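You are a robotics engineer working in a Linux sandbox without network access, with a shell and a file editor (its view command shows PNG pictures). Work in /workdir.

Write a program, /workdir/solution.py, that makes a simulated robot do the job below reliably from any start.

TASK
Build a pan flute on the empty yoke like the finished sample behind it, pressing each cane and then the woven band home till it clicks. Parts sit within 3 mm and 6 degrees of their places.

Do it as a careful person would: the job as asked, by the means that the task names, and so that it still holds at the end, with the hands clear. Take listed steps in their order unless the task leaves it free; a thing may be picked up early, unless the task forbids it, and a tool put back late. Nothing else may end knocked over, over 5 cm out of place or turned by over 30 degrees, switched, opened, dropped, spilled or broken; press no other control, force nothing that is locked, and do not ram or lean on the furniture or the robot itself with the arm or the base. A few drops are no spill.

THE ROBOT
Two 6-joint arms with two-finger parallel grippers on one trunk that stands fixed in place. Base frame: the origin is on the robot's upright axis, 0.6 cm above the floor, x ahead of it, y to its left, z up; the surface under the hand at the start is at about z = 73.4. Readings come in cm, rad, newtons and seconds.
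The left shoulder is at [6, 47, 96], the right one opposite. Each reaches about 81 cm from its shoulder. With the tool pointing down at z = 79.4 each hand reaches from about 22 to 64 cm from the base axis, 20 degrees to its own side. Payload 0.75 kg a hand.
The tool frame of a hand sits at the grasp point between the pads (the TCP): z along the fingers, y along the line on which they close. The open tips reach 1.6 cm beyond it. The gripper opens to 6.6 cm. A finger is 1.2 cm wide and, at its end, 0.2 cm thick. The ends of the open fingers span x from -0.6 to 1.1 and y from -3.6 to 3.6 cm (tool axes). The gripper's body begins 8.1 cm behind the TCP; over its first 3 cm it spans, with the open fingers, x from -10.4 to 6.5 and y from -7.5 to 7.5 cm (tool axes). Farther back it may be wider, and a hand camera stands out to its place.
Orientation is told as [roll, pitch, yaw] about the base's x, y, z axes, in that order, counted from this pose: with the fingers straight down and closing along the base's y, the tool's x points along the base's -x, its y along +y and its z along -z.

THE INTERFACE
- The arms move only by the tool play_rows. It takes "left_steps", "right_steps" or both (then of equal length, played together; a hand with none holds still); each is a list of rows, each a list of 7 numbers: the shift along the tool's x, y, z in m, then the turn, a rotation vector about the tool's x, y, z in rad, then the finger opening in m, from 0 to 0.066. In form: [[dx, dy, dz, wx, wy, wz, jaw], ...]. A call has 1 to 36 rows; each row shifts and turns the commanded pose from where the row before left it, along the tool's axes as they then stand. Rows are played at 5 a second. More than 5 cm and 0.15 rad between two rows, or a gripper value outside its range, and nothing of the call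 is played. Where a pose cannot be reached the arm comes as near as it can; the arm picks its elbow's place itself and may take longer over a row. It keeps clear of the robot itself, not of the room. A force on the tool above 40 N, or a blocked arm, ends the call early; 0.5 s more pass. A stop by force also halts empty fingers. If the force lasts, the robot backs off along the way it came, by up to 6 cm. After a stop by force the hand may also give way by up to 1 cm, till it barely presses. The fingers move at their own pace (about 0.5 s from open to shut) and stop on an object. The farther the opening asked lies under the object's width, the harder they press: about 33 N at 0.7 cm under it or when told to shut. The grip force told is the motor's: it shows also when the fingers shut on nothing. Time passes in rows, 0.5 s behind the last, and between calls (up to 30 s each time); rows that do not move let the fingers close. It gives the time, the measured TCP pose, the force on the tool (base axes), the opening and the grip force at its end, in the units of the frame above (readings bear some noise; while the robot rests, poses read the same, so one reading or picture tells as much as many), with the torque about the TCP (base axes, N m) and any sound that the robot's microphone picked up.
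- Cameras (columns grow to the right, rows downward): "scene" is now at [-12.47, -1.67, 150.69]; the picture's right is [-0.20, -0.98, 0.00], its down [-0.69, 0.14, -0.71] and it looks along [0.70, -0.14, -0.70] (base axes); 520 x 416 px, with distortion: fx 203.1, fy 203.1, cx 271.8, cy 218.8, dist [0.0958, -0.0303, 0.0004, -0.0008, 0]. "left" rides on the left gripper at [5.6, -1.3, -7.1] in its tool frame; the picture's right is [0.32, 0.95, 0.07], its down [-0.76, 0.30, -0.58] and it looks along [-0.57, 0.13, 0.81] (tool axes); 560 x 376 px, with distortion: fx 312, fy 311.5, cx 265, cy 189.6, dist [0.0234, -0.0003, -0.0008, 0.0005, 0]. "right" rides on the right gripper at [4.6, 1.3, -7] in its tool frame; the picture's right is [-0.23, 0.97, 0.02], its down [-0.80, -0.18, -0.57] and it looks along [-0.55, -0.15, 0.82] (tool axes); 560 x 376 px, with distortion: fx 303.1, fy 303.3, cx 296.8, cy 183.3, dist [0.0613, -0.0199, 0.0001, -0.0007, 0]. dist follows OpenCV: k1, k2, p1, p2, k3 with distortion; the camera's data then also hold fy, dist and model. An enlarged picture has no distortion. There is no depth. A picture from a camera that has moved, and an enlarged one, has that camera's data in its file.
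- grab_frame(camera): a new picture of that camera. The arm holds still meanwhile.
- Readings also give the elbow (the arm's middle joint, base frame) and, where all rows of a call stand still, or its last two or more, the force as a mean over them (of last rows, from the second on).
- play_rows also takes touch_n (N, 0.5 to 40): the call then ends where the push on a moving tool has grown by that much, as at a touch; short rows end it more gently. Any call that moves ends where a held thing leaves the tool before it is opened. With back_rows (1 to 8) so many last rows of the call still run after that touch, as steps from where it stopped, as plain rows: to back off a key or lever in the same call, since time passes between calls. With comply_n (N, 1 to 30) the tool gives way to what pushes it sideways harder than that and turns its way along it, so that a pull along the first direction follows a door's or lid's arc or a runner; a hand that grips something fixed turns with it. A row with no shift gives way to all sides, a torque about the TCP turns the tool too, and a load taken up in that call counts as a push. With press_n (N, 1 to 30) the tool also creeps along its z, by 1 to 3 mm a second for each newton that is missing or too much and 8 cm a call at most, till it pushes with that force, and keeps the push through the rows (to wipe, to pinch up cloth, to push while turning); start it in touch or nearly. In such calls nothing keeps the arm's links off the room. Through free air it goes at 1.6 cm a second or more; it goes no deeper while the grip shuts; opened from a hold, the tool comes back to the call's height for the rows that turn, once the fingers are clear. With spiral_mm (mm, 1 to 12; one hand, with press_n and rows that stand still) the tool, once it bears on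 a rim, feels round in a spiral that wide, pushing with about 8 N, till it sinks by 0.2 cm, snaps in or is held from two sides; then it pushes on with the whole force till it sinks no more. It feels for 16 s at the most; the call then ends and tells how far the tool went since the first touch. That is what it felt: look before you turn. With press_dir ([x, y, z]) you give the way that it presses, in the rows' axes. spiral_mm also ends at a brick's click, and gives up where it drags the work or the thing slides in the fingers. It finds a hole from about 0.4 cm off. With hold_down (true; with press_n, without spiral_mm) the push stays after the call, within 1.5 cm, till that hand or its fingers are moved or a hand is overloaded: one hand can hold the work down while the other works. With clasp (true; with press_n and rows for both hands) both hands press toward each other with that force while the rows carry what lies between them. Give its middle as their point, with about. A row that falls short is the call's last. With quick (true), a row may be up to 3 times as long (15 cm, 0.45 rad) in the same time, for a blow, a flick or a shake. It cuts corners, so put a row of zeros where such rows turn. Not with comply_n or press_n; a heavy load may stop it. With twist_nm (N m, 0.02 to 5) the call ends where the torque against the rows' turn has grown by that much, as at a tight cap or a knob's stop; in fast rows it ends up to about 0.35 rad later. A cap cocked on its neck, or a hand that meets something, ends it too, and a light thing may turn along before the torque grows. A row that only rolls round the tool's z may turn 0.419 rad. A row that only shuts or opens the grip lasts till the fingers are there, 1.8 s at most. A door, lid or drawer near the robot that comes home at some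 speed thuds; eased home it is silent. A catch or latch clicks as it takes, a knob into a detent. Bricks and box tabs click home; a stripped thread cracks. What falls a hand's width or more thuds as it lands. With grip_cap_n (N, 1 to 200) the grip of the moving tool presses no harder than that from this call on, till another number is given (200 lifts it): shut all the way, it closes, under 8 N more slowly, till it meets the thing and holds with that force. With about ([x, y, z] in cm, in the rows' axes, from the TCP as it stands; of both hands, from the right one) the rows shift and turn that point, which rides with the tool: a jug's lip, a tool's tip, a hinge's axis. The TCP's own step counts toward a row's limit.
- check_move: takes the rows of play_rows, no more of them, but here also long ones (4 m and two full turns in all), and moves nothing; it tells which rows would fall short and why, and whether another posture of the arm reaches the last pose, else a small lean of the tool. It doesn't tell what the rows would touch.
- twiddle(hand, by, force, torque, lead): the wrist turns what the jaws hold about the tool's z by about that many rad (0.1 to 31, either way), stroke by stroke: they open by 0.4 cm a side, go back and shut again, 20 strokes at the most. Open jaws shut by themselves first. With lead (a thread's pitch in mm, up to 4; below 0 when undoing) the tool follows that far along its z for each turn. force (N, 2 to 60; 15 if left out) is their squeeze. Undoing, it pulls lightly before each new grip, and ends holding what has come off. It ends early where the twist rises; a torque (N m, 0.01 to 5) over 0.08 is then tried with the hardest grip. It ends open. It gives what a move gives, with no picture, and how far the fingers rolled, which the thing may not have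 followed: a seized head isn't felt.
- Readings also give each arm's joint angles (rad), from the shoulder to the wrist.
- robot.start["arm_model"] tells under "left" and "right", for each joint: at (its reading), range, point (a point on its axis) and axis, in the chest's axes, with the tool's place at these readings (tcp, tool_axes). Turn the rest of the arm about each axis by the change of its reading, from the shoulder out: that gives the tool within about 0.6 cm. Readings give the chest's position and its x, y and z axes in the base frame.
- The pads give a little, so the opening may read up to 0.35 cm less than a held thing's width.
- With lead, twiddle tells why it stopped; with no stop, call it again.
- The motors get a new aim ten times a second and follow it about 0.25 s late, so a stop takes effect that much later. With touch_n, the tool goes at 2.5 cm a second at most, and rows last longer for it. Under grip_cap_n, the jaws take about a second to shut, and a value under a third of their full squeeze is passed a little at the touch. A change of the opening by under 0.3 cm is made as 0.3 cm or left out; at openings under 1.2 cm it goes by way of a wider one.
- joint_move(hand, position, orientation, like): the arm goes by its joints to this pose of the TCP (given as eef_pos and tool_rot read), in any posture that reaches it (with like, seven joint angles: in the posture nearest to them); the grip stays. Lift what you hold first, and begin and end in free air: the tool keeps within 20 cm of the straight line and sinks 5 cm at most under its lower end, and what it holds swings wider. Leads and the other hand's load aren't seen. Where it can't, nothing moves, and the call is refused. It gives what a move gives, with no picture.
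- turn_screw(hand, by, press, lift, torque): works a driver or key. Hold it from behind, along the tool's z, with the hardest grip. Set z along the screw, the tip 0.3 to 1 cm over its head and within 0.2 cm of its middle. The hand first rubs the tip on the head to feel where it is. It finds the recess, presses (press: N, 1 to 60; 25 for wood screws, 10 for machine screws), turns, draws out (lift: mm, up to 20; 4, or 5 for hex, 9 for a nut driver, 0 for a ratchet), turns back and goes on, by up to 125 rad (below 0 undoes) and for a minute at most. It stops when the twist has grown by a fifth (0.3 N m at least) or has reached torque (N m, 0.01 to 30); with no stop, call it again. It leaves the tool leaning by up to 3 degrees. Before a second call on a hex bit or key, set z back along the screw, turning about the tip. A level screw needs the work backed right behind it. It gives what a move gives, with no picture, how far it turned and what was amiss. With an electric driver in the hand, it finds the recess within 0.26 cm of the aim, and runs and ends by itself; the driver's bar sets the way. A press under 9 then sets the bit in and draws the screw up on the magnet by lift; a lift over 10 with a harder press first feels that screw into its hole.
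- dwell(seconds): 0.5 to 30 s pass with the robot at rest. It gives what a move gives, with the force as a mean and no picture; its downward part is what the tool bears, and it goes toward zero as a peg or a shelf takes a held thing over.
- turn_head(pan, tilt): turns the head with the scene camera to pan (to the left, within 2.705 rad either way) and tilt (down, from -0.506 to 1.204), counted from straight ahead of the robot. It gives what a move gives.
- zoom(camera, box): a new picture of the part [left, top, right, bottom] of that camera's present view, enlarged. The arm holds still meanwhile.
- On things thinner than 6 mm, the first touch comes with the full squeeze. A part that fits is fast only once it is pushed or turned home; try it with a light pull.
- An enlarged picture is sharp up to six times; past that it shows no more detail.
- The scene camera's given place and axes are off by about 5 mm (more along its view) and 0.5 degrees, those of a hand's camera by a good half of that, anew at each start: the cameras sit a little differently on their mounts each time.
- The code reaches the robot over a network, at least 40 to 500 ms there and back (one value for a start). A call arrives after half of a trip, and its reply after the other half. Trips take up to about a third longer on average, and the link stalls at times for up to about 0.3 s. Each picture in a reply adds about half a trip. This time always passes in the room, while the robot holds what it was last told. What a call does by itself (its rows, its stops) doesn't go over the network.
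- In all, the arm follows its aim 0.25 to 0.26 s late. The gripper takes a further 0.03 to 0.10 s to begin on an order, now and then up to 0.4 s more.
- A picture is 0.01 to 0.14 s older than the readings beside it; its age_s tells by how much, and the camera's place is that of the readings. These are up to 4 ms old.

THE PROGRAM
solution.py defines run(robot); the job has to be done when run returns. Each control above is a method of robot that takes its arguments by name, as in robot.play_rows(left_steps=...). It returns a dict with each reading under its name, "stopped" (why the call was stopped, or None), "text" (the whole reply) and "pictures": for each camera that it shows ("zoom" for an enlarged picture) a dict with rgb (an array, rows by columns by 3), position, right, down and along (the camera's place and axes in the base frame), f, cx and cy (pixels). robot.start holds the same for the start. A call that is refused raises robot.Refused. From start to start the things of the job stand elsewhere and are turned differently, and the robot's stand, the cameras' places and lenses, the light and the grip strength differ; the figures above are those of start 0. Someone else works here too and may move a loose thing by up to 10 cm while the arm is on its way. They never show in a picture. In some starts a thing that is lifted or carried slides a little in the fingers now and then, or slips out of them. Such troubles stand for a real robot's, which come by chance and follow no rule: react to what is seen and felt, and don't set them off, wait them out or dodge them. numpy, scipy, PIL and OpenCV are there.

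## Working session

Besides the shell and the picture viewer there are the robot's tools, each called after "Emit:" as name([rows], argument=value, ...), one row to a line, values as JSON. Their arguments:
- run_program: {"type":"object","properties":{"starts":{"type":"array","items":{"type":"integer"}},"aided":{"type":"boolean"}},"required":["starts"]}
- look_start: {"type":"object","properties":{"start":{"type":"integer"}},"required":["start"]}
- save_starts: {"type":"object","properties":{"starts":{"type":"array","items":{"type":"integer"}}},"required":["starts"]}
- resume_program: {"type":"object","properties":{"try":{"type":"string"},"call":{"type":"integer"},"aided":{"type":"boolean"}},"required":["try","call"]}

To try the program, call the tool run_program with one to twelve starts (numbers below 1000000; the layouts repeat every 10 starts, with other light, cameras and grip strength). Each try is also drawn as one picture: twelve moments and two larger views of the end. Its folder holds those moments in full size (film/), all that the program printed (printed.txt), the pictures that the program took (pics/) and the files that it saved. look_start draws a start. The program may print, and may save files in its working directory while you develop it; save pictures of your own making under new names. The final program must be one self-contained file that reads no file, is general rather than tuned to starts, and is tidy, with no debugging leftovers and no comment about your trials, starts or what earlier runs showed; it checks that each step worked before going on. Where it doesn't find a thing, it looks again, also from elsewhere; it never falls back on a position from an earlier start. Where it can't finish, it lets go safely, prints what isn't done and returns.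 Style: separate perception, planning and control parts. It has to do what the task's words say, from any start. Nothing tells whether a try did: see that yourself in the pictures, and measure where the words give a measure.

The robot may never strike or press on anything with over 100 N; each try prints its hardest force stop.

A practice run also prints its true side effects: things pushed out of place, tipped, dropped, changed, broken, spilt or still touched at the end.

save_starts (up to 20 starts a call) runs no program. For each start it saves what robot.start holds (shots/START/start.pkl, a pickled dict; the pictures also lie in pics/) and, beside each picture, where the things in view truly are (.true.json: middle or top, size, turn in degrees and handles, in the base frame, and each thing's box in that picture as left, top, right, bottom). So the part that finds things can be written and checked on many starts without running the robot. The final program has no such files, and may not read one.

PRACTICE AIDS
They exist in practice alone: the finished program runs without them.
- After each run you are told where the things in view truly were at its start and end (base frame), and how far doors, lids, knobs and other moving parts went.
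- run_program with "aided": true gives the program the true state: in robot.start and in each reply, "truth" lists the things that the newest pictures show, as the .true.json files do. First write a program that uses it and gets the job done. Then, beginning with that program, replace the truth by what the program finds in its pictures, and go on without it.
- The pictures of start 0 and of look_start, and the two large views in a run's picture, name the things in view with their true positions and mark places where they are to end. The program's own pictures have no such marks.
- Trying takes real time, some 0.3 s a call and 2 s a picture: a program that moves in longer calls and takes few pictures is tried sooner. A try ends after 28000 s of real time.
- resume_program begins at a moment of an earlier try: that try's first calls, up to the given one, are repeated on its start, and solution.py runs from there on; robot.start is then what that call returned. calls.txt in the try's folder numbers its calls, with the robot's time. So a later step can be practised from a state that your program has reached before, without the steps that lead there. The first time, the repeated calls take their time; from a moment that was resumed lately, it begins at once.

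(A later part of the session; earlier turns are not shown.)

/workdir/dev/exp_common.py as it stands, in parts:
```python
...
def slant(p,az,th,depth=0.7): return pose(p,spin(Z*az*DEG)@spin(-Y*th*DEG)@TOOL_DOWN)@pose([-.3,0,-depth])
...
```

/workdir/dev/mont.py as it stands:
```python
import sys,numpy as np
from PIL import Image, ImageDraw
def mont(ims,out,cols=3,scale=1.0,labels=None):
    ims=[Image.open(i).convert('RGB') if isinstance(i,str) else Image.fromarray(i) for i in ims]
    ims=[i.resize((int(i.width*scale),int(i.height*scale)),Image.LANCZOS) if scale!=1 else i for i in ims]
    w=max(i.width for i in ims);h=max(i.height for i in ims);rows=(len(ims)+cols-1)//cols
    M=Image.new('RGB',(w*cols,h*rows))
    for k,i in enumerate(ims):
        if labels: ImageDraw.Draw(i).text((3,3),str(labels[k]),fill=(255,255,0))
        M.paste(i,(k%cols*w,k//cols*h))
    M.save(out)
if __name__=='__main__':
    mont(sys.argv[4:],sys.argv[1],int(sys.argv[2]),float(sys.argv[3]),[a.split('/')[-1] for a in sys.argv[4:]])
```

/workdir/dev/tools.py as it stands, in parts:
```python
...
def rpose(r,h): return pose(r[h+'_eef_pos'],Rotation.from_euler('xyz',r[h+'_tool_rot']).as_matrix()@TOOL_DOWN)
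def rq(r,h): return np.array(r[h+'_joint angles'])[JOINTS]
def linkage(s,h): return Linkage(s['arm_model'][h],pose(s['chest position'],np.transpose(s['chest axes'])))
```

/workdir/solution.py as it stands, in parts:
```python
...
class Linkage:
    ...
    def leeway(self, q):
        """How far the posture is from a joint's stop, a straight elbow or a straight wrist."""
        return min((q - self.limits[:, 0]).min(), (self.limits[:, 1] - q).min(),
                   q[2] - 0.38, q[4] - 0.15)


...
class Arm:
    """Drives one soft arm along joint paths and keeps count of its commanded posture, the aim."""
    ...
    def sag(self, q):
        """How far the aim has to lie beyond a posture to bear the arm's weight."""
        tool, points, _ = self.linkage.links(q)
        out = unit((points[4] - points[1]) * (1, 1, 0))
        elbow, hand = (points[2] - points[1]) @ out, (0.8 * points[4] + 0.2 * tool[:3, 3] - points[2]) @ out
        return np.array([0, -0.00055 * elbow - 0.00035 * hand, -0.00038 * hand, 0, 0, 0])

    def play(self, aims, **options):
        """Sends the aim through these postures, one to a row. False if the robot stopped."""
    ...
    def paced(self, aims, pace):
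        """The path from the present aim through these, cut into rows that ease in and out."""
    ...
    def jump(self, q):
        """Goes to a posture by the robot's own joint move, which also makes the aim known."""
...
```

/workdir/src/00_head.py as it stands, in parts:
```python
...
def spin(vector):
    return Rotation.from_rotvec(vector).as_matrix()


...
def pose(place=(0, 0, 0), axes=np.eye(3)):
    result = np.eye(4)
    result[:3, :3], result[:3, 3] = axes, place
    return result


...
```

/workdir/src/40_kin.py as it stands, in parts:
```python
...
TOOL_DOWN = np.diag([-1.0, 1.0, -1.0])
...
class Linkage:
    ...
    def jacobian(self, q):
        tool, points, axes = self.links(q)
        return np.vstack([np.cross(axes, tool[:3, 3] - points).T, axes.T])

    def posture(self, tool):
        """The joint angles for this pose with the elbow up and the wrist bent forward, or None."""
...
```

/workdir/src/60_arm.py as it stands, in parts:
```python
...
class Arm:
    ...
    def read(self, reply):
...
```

```bash
cd /workdir && cat src/40_kin.py src/60_arm.py dev/rec.py dev/exp_common.py dev/tools.py
```

```text
# ======================================================================================
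# Planning: the arms' kinematics
# ======================================================================================

JOINTS = [0, 1, 3, 4, 5, 6]  # the third of the seven readings is a fixed joint
TOOL_DOWN = np.diag([-1.0, 1.0, -1.0])


def turn_onto(axis, a, b):
    """The angle about the axis that takes a toward b."""
    return np.arctan2(axis @ np.cross(a, b), a @ b - (a @ axis) * (b @ axis))


class Linkage:
    """One arm: waist, shoulder, elbow and a wrist whose three axes meet in a point."""

    def __init__(self, model, chest):
        self.limits = np.array(model["range"])[JOINTS]
        self.points = carry(chest, np.array(model["point"])[JOINTS])
        self.axes = unit(np.array(model["axis"])[JOINTS]) @ chest[:3, :3].T
        self.tool = chest @ pose(model["tcp"], spin(spin_of(np.transpose(model["tool_axes"]))))
        self.tool, self.points, self.axes = self.links(-np.array(model["at"])[JOINTS])
        self.shoulder = self.points[1]

    def links(self, q):
        """The tool's pose, and a point on each joint's axis and its direction."""
        motion, points, axes = np.eye(4), [], []
        for point, axis, turn in zip(self.points, self.axes, spin(self.axes * q[:, None])):
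            points.append(carry(motion, point))
            axes.append(motion[:3, :3] @ axis)
            motion = motion @ turn_about(point, turn)
        return motion @ self.tool, np.array(points), np.array(axes)

    def forward(self, q):
        return self.links(q)[0]

    def jacobian(self, q):
        tool, points, axes = self.links(q)
        return np.vstack([np.cross(axes, tool[:3, 3] - points).T, axes.T])

    def posture(self, tool):
        """The joint angles for this pose with the elbow up and the wrist bent forward, or None."""
        axes, upper, fore = self.axes, self.points[2] - self.shoulder, self.points[4] - self.points[2]
        wrist = carry(tool @ inverse(self.tool), self.points[4]) - self.shoulder
        lengths = np.linalg.norm([upper, fore], axis=1)
        cosine = (wrist @ wrist - lengths @ lengths) / (2 * lengths.prod())
        if abs(cosine) >= 1:
            return None
        waist = turn_onto(axes[0], X, wrist)
        elbow = turn_onto(axes[2], fore, upper) + np.arccos(cosine)
        lift = turn_onto(axes[1], upper + spin(axes[2] * elbow) @ fore, spin(-axes[0] * waist) @ wrist)
        first, second, third = spin(axes[:3] * [[waist], [lift], [elbow]])
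        rest = (first @ second @ third).T @ tool[:3, :3] @ self.tool[:3, :3].T
        roll = turn_onto(axes[3], np.cross(axes[4], self.tool[:3, 2]), rest @ self.tool[:3, 2])
        rest = spin(-axes[3] * roll) @ rest
        bend = turn_onto(axes[4], axes[5], rest @ axes[5])
        twist = turn_onto(axes[5], axes[4], spin(-axes[4] * bend) @ rest @ axes[4])
        q = np.array([waist, lift, elbow, roll, bend, twist])
        if self.leeway(q) <= 0:
            return None
        reached = self.forward(q)
        miss = np.r_[tool[:3, 3] - reached[:3, 3], spin_of(tool[:3, :3] @ reached[:3, :3].T)]
        return q + np.linalg.solve(self.jacobian(q), miss)

    def leeway(self, q):
        """How far the posture is from a joint's stop, a straight elbow or a straight wrist."""
        return min((q - self.limits[:, 0]).min(), (self.limits[:, 1] - q).min(),
                   q[2] - 0.38, q[4] - 0.15)


# ======================================================================================
# Control: one arm
# ======================================================================================

class Arm:
    """Drives one soft arm along joint paths and keeps count of its commanded posture, the aim."""

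    FRICTION = np.array([0.003, 0.014, 0.012, 0.004, 0.004, 0.007])  # lag of each moving joint

    def __init__(self, robot, name):
        start = robot.start
        self.robot, self.name, self.side = robot, name, 1 if name == "left" else -1
        self.linkage = Linkage(start["arm_model"][name],
                               pose(start["chest position"], np.transpose(start["chest axes"])))
        self.jaw, self.load, self.held, self.clicks = OPEN, None, None, 0
        self.error = np.eye(4)
        self.read(start)
        self.aim, self.aim_known = self.q + self.sag(self.q), False
        self.camera = inverse(self.tool) @ View(start["pictures"][name]).frame

    @property
    def hand(self):
        """The tool's pose as read, corrected by what was last seen."""
        return self.tool @ self.error

    def read(self, reply):
        turn = Rotation.from_euler("xyz", reply[self.name + "_tool_rot"]).as_matrix()
        self.tool = pose(reply[self.name + "_eef_pos"], turn @ TOOL_DOWN)
        self.q = np.array(reply[self.name + "_joint angles"])[JOINTS]
        self.width = reply[self.name + "_grip_width"]
        self.force = np.array(reply[self.name + "_force"])
        self.clicks += reply["text"].count("click")
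        self.reply = reply

    def sag(self, q):
        """How far the aim has to lie beyond a posture to bear the arm's weight."""
        tool, points, _ = self.linkage.links(q)
        out = unit((points[4] - points[1]) * (1, 1, 0))
        elbow, hand = (points[2] - points[1]) @ out, (0.8 * points[4] + 0.2 * tool[:3, 3] - points[2]) @ out
        return np.array([0, -0.00055 * elbow - 0.00035 * hand, -0.00038 * hand, 0, 0, 0])

    def play(self, aims, **options):
        """Sends the aim through these postures, one to a row. False if the robot stopped."""
        for first in range(0, len(aims), 36):
            part = [self.aim, *aims[first:first + 36]]
            steps = [inverse(a) @ b for a, b in itertools.pairwise(map(self.linkage.forward, part))]
            rows = [np.r_[step[:3, 3] / 100, spin_of(step[:3, :3]), self.jaw / 100].tolist()
                    for step in steps]
            reply = self.robot.play_rows(**{self.name + "_steps": rows}, **options)
            self.read(reply)
            self.aim = part[-1]
            if reply["stopped"]:
                self.aim, self.aim_known = self.q + self.sag(self.q), False
                return False
        return True

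    def paced(self, aims, pace):
        """The path from the present aim through these, cut into rows that ease in and out."""
        corners = np.array([self.aim, *aims])
        lengths = [0.0]
        for a, b in itertools.pairwise(corners):
            rates = np.array([self.linkage.jacobian(q) @ (b - a) for q in (a, (a + b) / 2, b)])
            lengths.append(max(np.linalg.norm(rates[:, :3], axis=1).max(),
                               30 * np.linalg.norm(rates[:, 3:], axis=1).max(),
                               20 * np.abs(b - a).max(), 1e-6))
        marks = np.cumsum(lengths)
        count = int(np.ceil(marks[-1] / pace)) + 2
        speeds = np.minimum(np.minimum(np.arange(count), np.arange(count)[::-1]) + 1, 3)
        stops = np.cumsum(speeds) / speeds.sum() * marks[-1]
        return list(np.column_stack([np.interp(stops, marks, joint) for joint in corners.T]))

    def jump(self, q):
        """Goes to a posture by the robot's own joint move, which also makes the aim known."""
        aim = q + self.sag(q)
        tool = self.linkage.forward(aim)
        angles = Rotation.from_matrix(tool[:3, :3] @ TOOL_DOWN).as_euler("xyz")
        reply = self.robot.joint_move(hand=self.name, position=tool[:3, 3].tolist(),
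                                      orientation=angles.tolist(), like=np.insert(aim, 2, 0).tolist())
        self.read(reply)
        self.aim_known = not reply["stopped"]
        self.aim = aim if self.aim_known else self.q + self.sag(self.q)

    def grip(self, jaw):
        self.jaw = jaw
        self.play([self.aim] * 2)


class Rec:
    """development only: logs every call"""
    def __init__(s,robot):
        import pickle
        s._r=robot; s.start=robot.start; s.Refused=robot.Refused; s.log=[('start',{},s._slim(robot.start))]
    def _slim(s,r):
        r=dict(r); r['pictures']={c:{k:v for k,v in p.items() if k!='rgb'} for c,p in (r.get('pictures') or {}).items()}
        return r
    def __getattr__(s,n):
        f=getattr(s._r,n)
        def g(**k):
            r=f(**k); s.log.append((n,k,s._slim(r))); return r
        return g
    def save(s):
        import pickle
        pickle.dump(s.log,open('log.pkl','wb'))
np.set_printoptions(precision=3,suppress=True,linewidth=200)
def extra(r): return ' | '.join(l for l in r['text'].split('\n') if not l.startswith(('left_','right_','chest','head','clock','left joints','right joints')))
def show(a,t=''): print(t,a.tool[:3,3],'e',np.round((a.aim-a.q)*1e3).astype(int),'F',a.force,'w',a.width,a.reply[a.name+'_gripper_force'],extra(a.reply))
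def truth(r,name): return [t for t in r['truth'] if t['name'].startswith(name)][0]
def szoom(robot,Xp,w=40,cam='scene',view=None):
    u,v=(view or View(robot.start['pictures']['scene'])).raw_pixels(np.array(Xp,float))
    return View(robot.zoom(camera=cam,box=[int(u-w),int(v-w*.8),int(u+w),int(v+w*.8)])['pictures']['zoom'])
def slant(p,az,th,depth=0.7): return pose(p,spin(Z*az*DEG)@spin(-Y*th*DEG)@TOOL_DOWN)@pose([-.3,0,-depth])
def settle(a,T,n=3):
    g=a.linkage.posture(T)
    a.play(a.paced([g+a.sag(g)+a.FRICTION*np.sign(g-a.q)],1.5))
    for i in range(n): a.play(a.paced([a.aim+g-a.q],1))
import sys,json,glob,pickle,time
sys.path.insert(0,'/workdir/dev')
for _f in sorted(glob.glob('/workdir/src/*.py')): exec(compile(open(_f).read(),_f,'exec'))
from mont import mont
np.set_printoptions(precision=3,suppress=True,linewidth=200)
def loadpic(f):
    p={k:(np.array(v) if isinstance(v,list) else v) for k,v in json.load(open(f[:-3]+'json')).items()};p['rgb']=np.ascontiguousarray(cv2.imread(f)[:,:,::-1]);return p
def draw(fit,k=0,S=2,im=None,step=None):
    v=fit.views[k]; step=fit.step if step is None else step
    if im is None: im=cv2.resize(np.clip(v.rgb,0,255).astype('u1'),None,fx=S,fy=S,interpolation=cv2.INTER_CUBIC)
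    P,T=fit._visible(v,step)
    if len(P)<2: return im
    px,n,_=fit._linearise(v,P,T,step); o,c=v.edges_near(px,n,1.5)
    for p,oo,cc in zip(px,o,c):
        q=np.rint(((p+.5)*S-.5)*8).astype(int); cv2.circle(im,(int(q[0]),int(q[1])),int(4*S),(0,255,0) if cc>0 and abs(oo)<1 else (255,0,255),-1,cv2.LINE_AA,3)
    return im
def yawpose(p,deg): return pose(p,spin(Z*deg*DEG))
def back(v,px,z):
    d=v.frame[:3,:3]@np.r_[(np.array(px)-v.centre)/v.focal,1]; return v.eye+d*(z-v.eye[2])/d[2]
def rpose(r,h): return pose(r[h+'_eef_pos'],Rotation.from_euler('xyz',r[h+'_tool_rot']).as_matrix()@TOOL_DOWN)
def rq(r,h): return np.array(r[h+'_joint angles'])[JOINTS]
def linkage(s,h): return Linkage(s['arm_model'][h],pose(s['chest position'],np.transpose(s['chest axes'])))
```

View /workdir/start0/pics/000_scene.png

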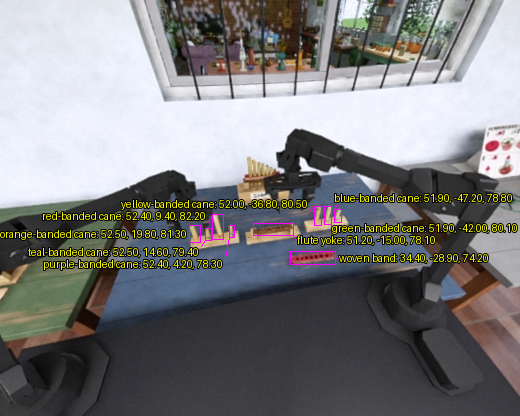

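```bash
cd /workdir && for s in 7 8 9 25; do echo == $s; cat runs/008_start$s/fits.txt | cut -c1-160 | head -20; done; ls runs/008_start7 runs/008_start7/pics runs/007_start0 runs/007_start0/pics; tail -40 solution.py
```

```text
== 7
  fit 1 [ 57.3 -16.   73.7] [0.5] 0.49
  fit 2 [ 54.5 -15.9  75.4] [0.7] 0.68
  fit 2 [ 54.5 -15.9  75.4] [0.83] 0.81
  fit 1 [38.  52.7 73.2] [0.54] 0.52
  fit 2 [31.7 51.5 75.7] [0.19] 0.18
  fit 2 [35.4 51.7 75.5] [0.21] 0.19
  fit 1 [ 56.  -42.7  75.5] [0.81] 0.8
  fit 2 [ 55.9 -42.2  74.9] [0.2] 0.18
  fit 2 [ 55.6 -42.6  75.2] [0.22] 0.21
  fit 1 [54.6 11.2 75.7] [0.89] 0.87
  fit 2 [57.1 10.2 73.2] [0.23] 0.22
  fit 2 [58.6 12.1 71.4] [0.24] 0.23
  fit 1 [ 45.  -25.8  74.6] [0.68] 0.68
  fit 1 [ 45.  -25.8  74.6] [0.98] 0.98
== 8
  fit 1 [ 57.4 -29.2  73.5] [0.89] 0.89
  fit 2 [ 55.8 -28.3  73.7] [0.26] 0.24
  fit 2 [ 55.8 -28.3  73.7] [0.26] 0.25
  fit 1 [52.7 24.5 73.5] [0.87] 0.87
  fit 2 [56.2 24.1 69.9] [0.3] 0.27
  fit 2 [52.5 24.1 73. ] [0.25] 0.24
  fit 1 [56.5 -2.2 71.6] [0.55] 0.53
  fit 2 [54.2 -2.5 73.4] [0.75] 0.74
  fit 2 [54.2 -2.5 73.4] [0.87] 0.86
  fit 1 [ 41.3 -13.2  72.6] [0.69] 0.69
  fit 1 [ 41.3 -13.2  72.7] [0.98] 0.98
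== 9
  fit 1 [ 60.  -26.6  74.2] [0.82] 0.82
  fit 2 [ 58.5 -25.9  74.2] [0.19] 0.18
  fit 2 [ 61.7 -26.   72.6] [0.18] 0.18
  fit 1 [56.5 27.2 74.4] [0.82] 0.81
  fit 2 [58.5 27.5 72.6] [0.22] 0.22
  fit 2 [57.6 27.5 72.5] [0.22] 0.22
  fit 1 [56.  -2.4 72.1] [0.58] 0.54
  fit 2 [57.3  0.2 74.3] [0.7] 0.69
  fit 2 [57.3  0.2 74.3] [0.82] 0.82
  fit 1 [ 48.7 -24.5  73.7] [0.68] 0.68
  fit 1 [ 48.7 -24.5  73.7] [0.97] 0.96
== 25
  fit 1 [61.6 38.1 72.6] [0.89] 0.88
  fit 2 [62.  37.6 71.4] [0.27] 0.24
  fit 2 [62.3 38.4 71.1] [0.28] 0.25
  fit 1 [60.2 11.2 74. ] [0.59] 0.59
  fit 2 [60.9 11.2 72.5] [0.76] 0.75
  fit 2 [60.9 11.2 72.5] [0.86] 0.86
  fit 1 [ 49.2 -58.4  72.1] [0.44] 0.39
  fit 2 [ 47.3 -59.5  73.2] [0.18] 0.16
  fit 2 [ 48.5 -60.9  71.7] [0.18] 0.16
  fit 1 [ 23.3 -59.2  74.3] [0.31] 0.28
  fit 2 [ 26.6 -60.6  72.1] [0.12] 0.1
  fit 2 [ 26.9 -61.3  71.5] [0.13] 0.11
  fit 1 [ 61.9 -15.8  72.7] [0.85] 0.85
  fit 2 [ 61.  -12.3  72.6] [0.28] 0.25
  fit 2 [ 59.  -14.8  74. ] [0.27] 0.26
  fit 1 [39.  -3.  71.8] [0.69] 0.69
  fit 1 [39.  -3.  71.8] [0.97] 0.97
runs/007_start0:
calls.txt
film
film.png
log.pkl
pics
printed.txt
solution.py

runs/007_start0/pics:
000_left.json
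000_left.png
000_right.json
000_right.png
000_scene.json
000_scene.png
001_right.json
001_right.png
009_right.json
009_right.png
014_right.json
014_right.png
019_right.json
019_right.png
030_right.json
030_right.png
042_right.json
042_right.png
053_right.json
053_right.png
060_right.json
060_right.png
063_zoom.json
063_zoom.png
064_left.json
064_left.png
065_zoom.json
065_zoom.png
089_zoom.json
089_zoom.png

runs/008_start7:
calls.txt
film
film.png
fits.txt
log.pkl
pics
printed.txt
solution.py

runs/008_start7/pics:
000_left.json
000_left.png
000_right.json
000_right.png
000_scene.json
000_scene.png
003_scene.json
003_scene.png
004_zoom.json
004_zoom.png
005_zoom.json
005_zoom.png
006_zoom.json
006_zoom.png
007_zoom.json
007_zoom.png
008_zoom.json
008_zoom.png
009_zoom.json
009_zoom.png
010_zoom.json
010_zoom.png
012_zoom.json
012_zoom.png
013_zoom.json
013_zoom.png
        r=dict(r); r['pictures']={c:{k:v for k,v in p.items() if k!='rgb'} for c,p in (r.get('pictures') or {}).items()}
        return r
    def __getattr__(s,n):
        f=getattr(s._r,n)
        def g(**k):
            r=f(**k); s.log.append((n,k,s._slim(r))); return r
        return g
    def save(s):
        import pickle
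        pickle.dump(s.log,open('log.pkl','wb'))
np.set_printoptions(precision=3,suppress=True,linewidth=200)
def extra(r): return ' | '.join(l for l in r['text'].split('\n') if not l.startswith(('left_','right_','chest','head','clock','left joints','right joints')))
def show(a,t=''): print(t,a.tool[:3,3],'e',np.round((a.aim-a.q)*1e3).astype(int),'F',a.force,'w',a.width,a.reply[a.name+'_gripper_force'],extra(a.reply))
def truth(r,name): return [t for t in r['truth'] if t['name'].startswith(name)][0]
def szoom(robot,Xp,w=40,cam='scene',view=None):
    u,v=(view or View(robot.start['pictures']['scene'])).raw_pixels(np.array(Xp,float))
    return View(robot.zoom(camera=cam,box=[int(u-w),int(v-w*.8),int(u+w),int(v+w*.8)])['pictures']['zoom'])
def slant(p,az,th,depth=0.7): return pose(p,spin(Z*az*DEG)@spin(-Y*th*DEG)@TOOL_DOWN)@pose([-.3,0,-depth])
def settle(a,T,n=3):
    g=a.linkage.posture(T)
    a.play(a.paced([g+a.sag(g)+a.FRICTION*np.sign(g-a.q)],1.5))
    for i in range(n): a.play(a.paced([a.aim+g-a.q],1))
_F=Fit.__init__
def _init(s,*a,**k):
    _F(s,*a,**k)
    if k.get('tries',1): print('  fit',len(s.bodies),s.frame[:3,3].round(1),np.round(s.support,2),round(s.score,2),file=LOGF)
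Fit.__init__=_init
LOGF=open('fits.txt','w')
def run(robot):
    robot=Rec(robot);b=Bench();eyes=Eyes(robot,b)
    arms=[Arm(robot,h) for h in ('left','right')]
    for a in arms: a.jump(a.linkage.posture(pose([36,47*a.side,104],TOOL_DOWN)))
    robot.grab_frame(camera='scene');T=robot.log[-1][2]
    try:
        eyes.find_fixtures();eyes.find_racked(b.canes);eyes.find_band()
        yaw=lambda f:round(np.arctan2(f[1,0],f[0,0])/DEG,1)
        off=carry(b.yoke.frame,4.7*Z)-truth(T,'flute')['centre']
        print(off.round(1),yaw(b.yoke.frame),yaw(b.band.frame),[None if c.frame is None else float(np.linalg.norm(carry(c.frame,Z*L/2)-truth(T,c.name[:3])['centre']-off).round(1)) for c,L in zip(b.canes,CANE_LENGTHS)])
    except Trouble as e: print(e)
    robot.save();LOGF.close()
```

```bash
cd /workdir
cat > /tmp/k.py <<'EOF'
exec(open('/workdir/dev/tools.py').read())
import collections
names=collections.Counter()
for f in glob.glob('/workdir/shots/*/pics/*scene.true.json'):
    d=json.load(open(f)); d=d if isinstance(d,list) else d.get('things',d)
    for t in d: names[t['name']]+=1
print(names)
log=pickle.load(open('/workdir/runs/007_start0/log.pkl','rb'))
s=log[0][2]; L=linkage(s,'right'); print(L.limits)
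cmd=None
for i,(n,k,r) in enumerate(log):
    if n=='joint_move' and k['hand']=='right':
        cmd=pose(k['position'],Rotation.from_euler('xyz',k['orientation']).as_matrix()@TOOL_DOWN)
    elif n=='play_rows' and 'right_steps' in k and cmd is not None:
        for row in k['right_steps']: cmd=cmd@pose(np.array(row[:3])*100,spin(np.array(row[3:6])))
    else: continue
    if r['stopped']: cmd=rpose(r,'right')
    q=rq(r,'right'); a=L.posture(cmd)
    if a is None: continue
    J=L.jacobian(q); tau=J[:3].T@np.array(r['right_force'])/100+J[3:].T@np.array(r['right_moment'])
    if i>52 or r['stopped']: print(i,np.round((a-q)*1e3).astype(int),tau.round(2),'STOP' if r['stopped'] else '',{x:y for x,y in k.items() if 'steps' not in x and n=='play_rows'})
EOF
python3 /tmp/k.py
```

```text
Counter({'red-banded cane': 60, 'orange-banded cane': 60, 'yellow-banded cane': 60, 'green-banded cane': 60, 'teal-banded cane': 60, 'blue-banded cane': 60, 'purple-banded cane': 60, 'woven band': 60, 'flute yoke': 46, 'comb frame': 32, 'crown board': 17, 'foundation frame': 13})
[[-3.054  3.054]
 [-1.815  1.222]
 [ 0.035  3.107]
 [-3.054  3.054]
 [-1.833  2.199]
 [-3.054  3.054]]
8 [-1  0  0 -1  1  0] [-0.81 -1.7   1.9  -0.34  0.38 -0.12] STOP {}
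10 [ 2  1  0  2  0 -2] [-0.59 -1.79  1.99 -0.31  0.49 -0.06] STOP {}
12 [-1  0 -1 -2  1  2] [-1.47 -4.61  3.22 -0.5   1.34 -0.22] STOP {}
13 [ 1 -1 -1 -2  0  3] [-0.71 -1.38  0.96  0.02  0.3   0.04] STOP {}
14 [ 0  0  0 -2  1  2] [-0.64 -1.46  1.13 -0.09  0.31 -0.05] STOP {}
16 [ 0  1 -1  0  1  0] [ 0.05 -1.67  1.48 -0.27  0.57 -0.02] STOP {}
17 [ 1  1 -2  0 -2  1] [-0.82 -1.65  1.04  0.07  0.31  0.08] STOP {}
18 [ 0  0  1  1  0 -1] [-0.1  -1.64  1.38 -0.2   0.49 -0.02] STOP {}
21 [ 1  0  0  1 -1 -1] [-0.77 -1.52  2.1  -0.3   0.23 -0.07] STOP {}
22 [ 0 -1 -1 -1  2  0] [-0.61 -1.56  2.06 -0.31  0.32 -0.06] STOP {}
23 [ 1  0  1  4 -2 -2] [-0.55 -1.23  1.46 -0.11  0.2   0.01] STOP {}
25 [ 0  0 -1 -1  0  1] [-0.9  -1.32  1.6  -0.16  0.1  -0.09] STOP {}
26 [ 2  0  0  1 -1  1] [-0.4  -0.48  0.85 -0.09 -0.07 -0.09] STOP {}
27 [ 1 -2  1  0 -1  1] [-0.38 -1.75  0.5   0.    0.29 -0.11] STOP {}
30 [ 1  0  0  4  0 -2] [-0.79 -0.7   0.52  0.06 -0.16 -0.1 ] STOP {}
32 [-1  0 -1  0  0  1] [-0.21 -1.63  1.41 -0.05 -0.01  0.02] STOP {}
34 [ 0 -1  0 -1  0  2] [-0.23 -1.8   0.63  0.04  0.06 -0.11] STOP {}
53 [ -2   9 -11  -8  10   5] [ 0.93 -0.13  1.66 -0.57  0.68  0.01]  {}
54 [-2  6 -8 -9  8  0] [ 0.86 -0.25  1.3  -0.49  0.62 -0.02]  {}
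55 [ -1   2  -5 -11   3   3] [-0.21 -0.87 -0.23  0.08  0.17  0.02]  {}
56 [-1 -1 -2 -3  2  0] [ 0.38  0.38  0.59 -0.24  0.18 -0.06]  {}
57 [-1  6 -2  2  3 -9] [ 0.63 -0.05  1.01 -0.38  0.51  0.  ]  {}
58 [ -1   7  -2   5   3 -13] [ 0.6  -0.19  0.71 -0.3   0.48 -0.  ]  {}
59 [ -1   6  -2   4   3 -14] [ 1.01 -0.73  0.97 -0.35  0.9   0.05]  {}
60 [ -1   6  -2   5   3 -12] [ 0.89 -1.09  0.34 -0.15  0.84  0.01]  {}
61 [ -1  10  -3   5   3 -16] [ 0.39 -1.12  0.72 -0.28  0.72  0.07]  {}
62 [ -1  13  -3   2   0 -15] [ 0.5  -2.56  0.2  -0.05  1.31  0.14]  {}
63 [ -1  15  -2  -2  -5 -17] [ 0.82 -2.75  0.09 -0.01  1.43  0.15]  {}
64 [ -1  20   0  -3  -6 -19] [ 0.75 -3.61  0.11 -0.02  1.82  0.16]  {}
65 [ -1  22   3  -6 -11 -19] [ 0.88 -5.1  -0.96  0.37  2.24  0.16]  {}
66 [ -1  27   4  -8 -13 -21] [ 1.06 -5.25 -1.18  0.48  2.32  0.21]  {}
67 [ -1  27   7 -12 -17 -20] [ 1.04 -6.36 -1.77  0.67  2.66  0.21]  {}
68 [ -2  30   9 -11 -19 -23] [ 1.43 -7.06 -2.09  0.78  3.02  0.25]  {}
69 [ -6  35  11 -13 -18 -25] [ 1.05 -7.72 -2.7   1.    3.04  0.23]  {}
70 [ -8  37  14 -14 -20 -26] [ 1.8  -7.83 -2.76  1.03  3.32  0.26]  {}
```

```bash
cd /workdir && python3 - <<'EOF'
import json,glob
seen=set()
for s in range(10):
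    d=json.load(open(glob.glob(f'/workdir/shots/{s}/pics/*scene.true.json')[0])); d=d if isinstance(d,list) else d.get('things',d)
    print(s,[(t['name'][:5],[round(x) for x in t['centre']]) for t in d if t['name'][:4] in('comb','crow','foun')][:4])
EOF
cat src/*.py dev/rec.py dev/exp_common.py - > solution.py <<'EOF'
def run(robot):
    import pickle
    arms=[Arm(robot,h) for h in ('left','right')]
    rng=np.random.default_rng(1); data=[]
    for a in arms: a.jump(a.linkage.posture(pose([36,47*a.side,104],TOOL_DOWN)))
    for a in arms:
        n=0
        while n<12:
            p=[rng.uniform(36,62),a.side*rng.uniform(0,45),rng.uniform(96,102)]
            g=a.linkage.posture(slant(p,-a.side*rng.uniform(-20,95),rng.uniform(0,70)))
            if g is None or a.linkage.leeway(g)<0.15: continue
            n+=1
            a.play(a.paced([g+a.sag(g)],3.5))
            base=a.aim.copy(); s=rng.choice([-1,1],6)
            for k in (1,-1,1):
                a.play(a.paced([base+k*s*(a.FRICTION+0.012)],0.6))
                r=a.reply
                data.append((a.name,n,k*s,a.aim.copy(),a.q.copy(),a.force,np.array(r[a.name+'_moment']),r['stopped']))
        a.jump(a.linkage.posture(pose([36,47*a.side,104],TOOL_DOWN)))
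    st=dict(robot.start); st.pop('pictures')
    pickle.dump((st,data),open('data.pkl','wb'))
    print(a.reply['clock'])
EOF
```

```text
0 []
1 []
2 []
3 []
4 [('comb ', [58, 99, 80]), ('found', [58, 104, 80]), ('crown', [40, 106, 75]), ('comb ', [58, 109, 80])]
5 []
6 [('crown', [40, 102, 76])]
7 []
8 []
9 []
```

Emit:
run_program(starts=[0,7,25], aided=true)

```text
start 0: the program ran to its end; ended at 260 s after 100 calls; force stops 0; side effects: none; picture: runs/009_start0/film.png
truly, at the start (base frame, cm): red-banded cane middle [52.4, 9.4, 82.2], turned -91.0 degrees; orange-banded cane middle [52.5, 19.8, 81.3], turned -91.0 degrees; yellow-banded cane middle [52.0, -36.8, 80.5], turned -91.0 degrees; green-banded cane middle [51.9, -42.0, 80.1], turned -91.0 degrees; teal-banded cane middle [52.5, 14.6, 79.4], turned -91.0 degrees; blue-banded cane middle [51.9, -47.2, 78.8], turned -91.0 degrees; purple-banded cane middle [52.4, 4.2, 78.3], turned -91.0 degrees; woven band middle [34.4, -28.9, 74.2], turned 87.0 degrees; flute yoke middle [51.2, -15.0, 78.1], turned -91.0 degrees
truly, at the end (base frame, cm): red-banded cane middle [52.4, 9.4, 82.2], turned -91.0 degrees; orange-banded cane middle [52.5, 19.8, 81.3], turned -91.0 degrees; yellow-banded cane middle [52.0, -36.8, 80.5], turned -91.0 degrees; green-banded cane middle [51.9, -42.0, 80.1], turned -91.0 degrees; teal-banded cane middle [52.5, 14.6, 79.4], turned -91.0 degrees; blue-banded cane middle [51.9, -47.2, 78.8], turned -91.0 degrees; purple-banded cane middle [52.4, 4.2, 78.3], turned -91.0 degrees; woven band middle [34.4, -28.9, 74.2], turned 87.0 degrees; flute yoke middle [51.2, -15.0, 78.1], turned -91.0 degrees
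260.2

start 7: the program ran to its end; ended at 247 s after 100 calls; force stops 0; side effects: none; picture: runs/009_start7/film.png
truly, at the start (base frame, cm): red-banded cane middle [54.0, 7.9, 83.4], turned -88.0 degrees; orange-banded cane middle [55.4, -38.3, 82.5], turned -88.0 degrees; yellow-banded cane middle [54.1, 2.7, 81.7], turned -88.0 degrees; green-banded cane middle [55.8, -48.7, 81.3], turned -88.0 degrees; teal-banded cane middle [53.8, 13.1, 80.6], turned -88.0 degrees; blue-banded cane middle [55.6, -43.5, 80.0], turned -88.0 degrees; purple-banded cane middle [53.6, 18.3, 79.5], turned -88.0 degrees; woven band middle [45.4, -26.0, 75.4], turned -88.0 degrees; flute yoke middle [53.7, -16.5, 79.3], turned -88.0 degrees
truly, at the end (base frame, cm): red-banded cane middle [54.6, 8.6, 83.4], turned -88.0 degrees; orange-banded cane middle [55.4, -38.3, 82.5], turned -88.0 degrees; yellow-banded cane middle [54.1, 2.7, 81.7], turned -88.0 degrees; green-banded cane middle [55.8, -48.7, 81.3], turned -88.0 degrees; teal-banded cane middle [53.8, 13.1, 80.6], turned -88.0 degrees; blue-banded cane middle [55.6, -43.5, 80.0], turned -88.0 degrees; purple-banded cane middle [53.6, 18.3, 79.5], turned -88.0 degrees; woven band middle [45.4, -26.0, 75.4], turned -88.0 degrees; flute yoke middle [53.7, -16.5, 79.3], turned -88.0 degrees
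246.9

start 25: the program ran to its end; ended at 288 s after 100 calls; force stops 0; side effects: none; picture: runs/009_start25/film.png
truly, at the start (base frame, cm): red-banded cane middle [61.5, 30.1, 82.2], turned -90.0 degrees; orange-banded cane middle [61.5, 40.5, 81.3], turned -90.0 degrees; yellow-banded cane middle [61.5, 35.3, 80.5], turned -90.0 degrees; green-banded cane middle [61.5, 45.7, 80.1], turned -90.0 degrees; teal-banded cane middle [61.7, -16.1, 79.5], turned -90.0 degrees; blue-banded cane middle [61.7, -10.9, 78.9], turned -90.0 degrees; purple-banded cane middle [61.7, -21.3, 78.3], turned -90.0 degrees; woven band middle [39.3, -3.1, 74.3], turned -131.0 degrees
truly, at the end (base frame, cm): red-banded cane middle [61.5, 30.1, 82.2], turned -90.0 degrees; orange-banded cane middle [61.5, 40.5, 81.3], turned -90.0 degrees; yellow-banded cane middle [61.5, 35.3, 80.5], turned -90.0 degrees; green-banded cane middle [61.5, 45.7, 80.1], turned -90.0 degrees; teal-banded cane middle [61.7, -16.1, 79.5], turned -90.0 degrees; blue-banded cane middle [61.7, -10.9, 78.9], turned -90.0 degrees; purple-banded cane middle [61.7, -21.3, 78.3], turned -90.0 degrees; woven band middle [39.3, -3.1, 74.3], turned -131.0 degrees
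287.6
```

```bash
ls /workdir/runs
```

```text
002_start0
003_start0
004_start0
007_start0
008_start25
008_start7
008_start8
008_start9
009_start0
009_start25
009_start7
```

```bash
cd /workdir && ls -la --time-style=full-iso runs/009_start*/data.pkl runs/009_start7/film && cat > /tmp/k.py <<'EOF'
exec(open('/workdir/dev/tools.py').read())
for s in (0,7,25):
    st,data=pickle.load(open(f'/workdir/runs/009_start{s}/data.pkl','rb'))
    for h in ('left','right'):
        L=linkage(st,h); D=[d for d in data if d[0]==h]
        E=np.array([d[3]-d[4] for d in D]); S=np.array([d[2] for d in D]); Q=np.array([d[4] for d in D])
        T=np.array([L.jacobian(d[4]).T@np.r_[d[5]/100,d[6]] for d in D])
        E3=E.reshape(-1,3,6);T3=T.reshape(-1,3,6);S3=S.reshape(-1,3,6)
        f=(E3[:,2]-E3[:,1])*S3[:,2]/2; tf=-(T3[:,2]-T3[:,1])*S3[:,2]/2
        mid=(E3[:,2]+E3[:,1])/2; tm=(T3[:,2]+T3[:,1])/2
        print(s,h,'f',(f.mean(0)*1e3).round(1),'sd',(f.std(0)*1e3).round(1),'K',(tf.mean(0)/f.mean(0)).round(0))
        print('    mid',(mid.mean(0)*1e3).round(1),'sd',(mid.std(0)*1e3).round(1),'tau mid',tm.mean(0).round(2),tm.std(0).round(2))
        if s==0 and h=='left':
            for i in range(12): print('       ',Q[3*i].round(2),(mid[i]*1e3).round(0),(f[i]*1e3).round(0),tm[i].round(2))
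EOF
python3 /tmp/k.py
```

```text
-rw-r--r-- 1 agent agent 30119 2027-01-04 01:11:56.179365908 +0000 runs/009_start0/data.pkl
-rw-r--r-- 1 agent agent 29986 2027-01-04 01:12:10.923366530 +0000 runs/009_start25/data.pkl
-rw-r--r-- 1 agent agent 30113 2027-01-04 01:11:47.655365549 +0000 runs/009_start7/data.pkl

runs/009_start7/film:
total 2904
drwxr-xr-x 2 agent agent   4096 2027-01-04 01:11:56.135365907 +0000 .
drwxr-xr-x 4 agent agent   4096 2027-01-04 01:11:56.147365907 +0000 ..
-rw-r--r-- 1 agent agent 258779 1970-01-01 00:00:00.000000000 +0000 00_0s.png
-rw-r--r-- 1 agent agent 244017 1970-01-01 00:00:00.000000000 +0000 01_21s.png
-rw-r--r-- 1 agent agent 244597 1970-01-01 00:00:00.000000000 +0000 02_43s.png
-rw-r--r-- 1 agent agent 242213 1970-01-01 00:00:00.000000000 +0000 03_61s.png
-rw-r--r-- 1 agent agent 244028 1970-01-01 00:00:00.000000000 +0000 04_80s.png
-rw-r--r-- 1 agent agent 244497 1970-01-01 00:00:00.000000000 +0000 05_97s.png
-rw-r--r-- 1 agent agent 242750 1970-01-01 00:00:00.000000000 +0000 06_111s.png
-rw-r--r-- 1 agent agent 240215 1970-01-01 00:00:00.000000000 +0000 07_133s.png
-rw-r--r-- 1 agent agent 239993 1970-01-01 00:00:00.000000000 +0000 08_156s.png
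-rw-r--r-- 1 agent agent 239204 1970-01-01 00:00:00.000000000 +0000 09_187s.png
-rw-r--r-- 1 agent agent 240183 1970-01-01 00:00:00.000000000 +0000 10_222s.png
-rw-r--r-- 1 agent agent 261795 1970-01-01 00:00:00.000000000 +0000 11_247s.png
0 left f [ 4.8 12.9  8.   2.7  2.6  3. ] sd [0.9 3.2 2.7 3.  1.4 3.1] K [ 43.  60. 174.  33.  26.  17.]
    mid [  0.4 -19.4 -10.5   0.8  -1.2  -0.4] sd [1.2 4.2 1.8 5.  2.8 2.1] tau mid [-0.13  0.42  0.25 -0.01 -0.01  0.  ] [0.28 0.28 0.37 0.13 0.27 0.02]
        [-0.06  0.27  1.5   0.4   1.36 -1.72] [  1. -16. -11.   2.   1.  -1.] [ 5. 11.  8.  1.  2.  6.] [-0.02  0.46  0.21 -0.12 -0.1  -0.02]
        [ 0.7   0.66  0.86 -0.36  1.26  0.83] [ -1. -25.  -9.  -2.  -3.  -2.] [ 5. 18. 11.  0.  4.  4.] [-0.03  0.39 -0.1   0.02 -0.26  0.02]
        [ 0.23  0.16  1.77  0.93  1.2  -1.7 ] [ -1. -17. -10.   5.   1.  -2.] [ 4. 12.  7.  7.  4.  1.] [ 0.08  0.35  0.17 -0.04 -0.1   0.01]
        [ 0.22  0.46  1.52  1.05  0.61 -1.4 ] [  2. -24.  -7.   9.  -6.  -5.] [ 4. 14.  8. -0. -0. -3.] [-0.28  0.62  0.27 -0.15 -0.15 -0.04]
        [ 0.34  0.19  2.04  1.56  0.49 -1.9 ] [ -1. -16. -10.   3.   3.  -2.] [ 4. 10.  8.  3.  3.  1.] [-0.51  0.54  0.28 -0.08 -0.2  -0.01]
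        [ 0.75  0.12  1.94 -1.2   0.73  1.62] [  3. -15.  -8.  -7.   0.   3.] [ 5. 13.  6.  2.  3.  3.] [-0.15  0.54  0.24  0.03 -0.01 -0.01]
        [ 0.43  0.67  1.21  1.13  0.9  -1.57] [  2. -23. -13.   1.  -0.   1.] [ 5. 18. 12.  2.  4.  5.] [0.44 0.28 0.08 0.07 0.03 0.04]
        [ 0.37 -0.16  1.96  0.32  1.17 -1.03] [  1. -11. -12.   2.   2.   2.] [7. 6. 8. 5. 2. 3.] [-0.16  0.02 -0.1  -0.1  -0.11 -0.02]
        [ 0.56  0.66  1.06  1.    0.93 -1.36] [  0. -23. -13.   7.  -2.   1.] [ 6. 16.  8.  7.  2.  9.] [-0.03  0.51  0.3  -0.1   0.02  0.01]
        [ 0.88  0.65  1.01 -1.01  1.14  1.4 ] [ -0. -24. -13. -10.  -2.  -2.] [ 5. 14.  3.  6.  1.  0.] [-0.73  1.    1.39  0.38  0.81  0.03]
        [ 0.94  0.37  1.5  -0.77  0.61  1.03] [ -1. -21.  -9.  -1.  -6.  -1.] [ 5. 15. 13. -3.  5.  1.] [-0.23 -0.17 -0.02 -0.03  0.1   0.01]
        [ 0.18  0.3   1.44  0.12  1.19 -0.62] [  0. -17. -10.   1.  -2.   1.] [6. 9. 5. 4. 3. 5.] [ 0.04  0.55  0.25 -0.03 -0.12 -0.01]
0 right f [ 4.1 11.   8.4  1.9  1.1  4.7] sd [0.8 2.2 1.2 2.3 1.6 2.7] K [ 23.  54. 164.   4. 127.  12.]
    mid [ -0.5 -19.3  -9.6   0.9   0.   -1.6] sd [1.2 3.4 2.2 3.8 2.1 2.2] tau mid [-0.    0.19 -0.1   0.01 -0.14 -0.01] [0.17 0.25 0.29 0.05 0.14 0.03]
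7 left f [ 5.8 13.5  9.6  2.4  3.6  4.5] sd [1.5 3.1 4.7 1.6 2.8 2.8] K [ 28.  51. 168.  53.  10.  13.]
    mid [  0.3 -19.3  -7.7  -0.2  -2.6  -0.8] sd [1.3 4.7 3.3 8.1 3.2 5.9] tau mid [ 0.02  0.36  0.09 -0.02 -0.09  0.01] [0.19 0.16 0.18 0.09 0.08 0.02]
7 right f [ 5.4 11.2  8.2  2.4  1.9  5.1] sd [1.2 2.  2.5 3.1 2.1 3. ] K [ 24.  64. 156.   3.  24.   9.]
    mid [ -0.2 -19.3  -8.7   0.3  -0.4  -1.3] sd [1.3 4.3 2.9 4.5 2.9 2.6] tau mid [ 0.01  0.19 -0.01 -0.03 -0.09  0.01] [0.15 0.19 0.27 0.05 0.15 0.03]
25 left f [ 4.4 12.7  7.7  2.7  2.5  4.2] sd [1.1 2.8 3.1 3.1 2.6 3.3] K [ 39.  63. 207.  41.  14.  13.]
    mid [  1.  -16.9 -12.7  -1.8  -1.6   1. ] sd [1.4 4.6 3.5 5.3 2.8 2.9] tau mid [-0.06  0.42  0.14 -0.01 -0.04  0.01] [0.16 0.14 0.24 0.07 0.17 0.03]
25 right f [ 5.  11.7  8.9  3.4  0.9  2.5] sd [1.1 2.  2.1 2.5 1.9 2.4] K [ 14.  72. 128.   1.  91.  22.]
    mid [ -0.6 -18.8 -10.4   0.   -0.7  -1.4] sd [0.9 3.6 3.7 3.9 3.4 4. ] tau mid [ 0.03  0.38  0.14  0.01 -0.09  0.01] [0.15 0.25 0.28 0.1  0.15 0.02]
```

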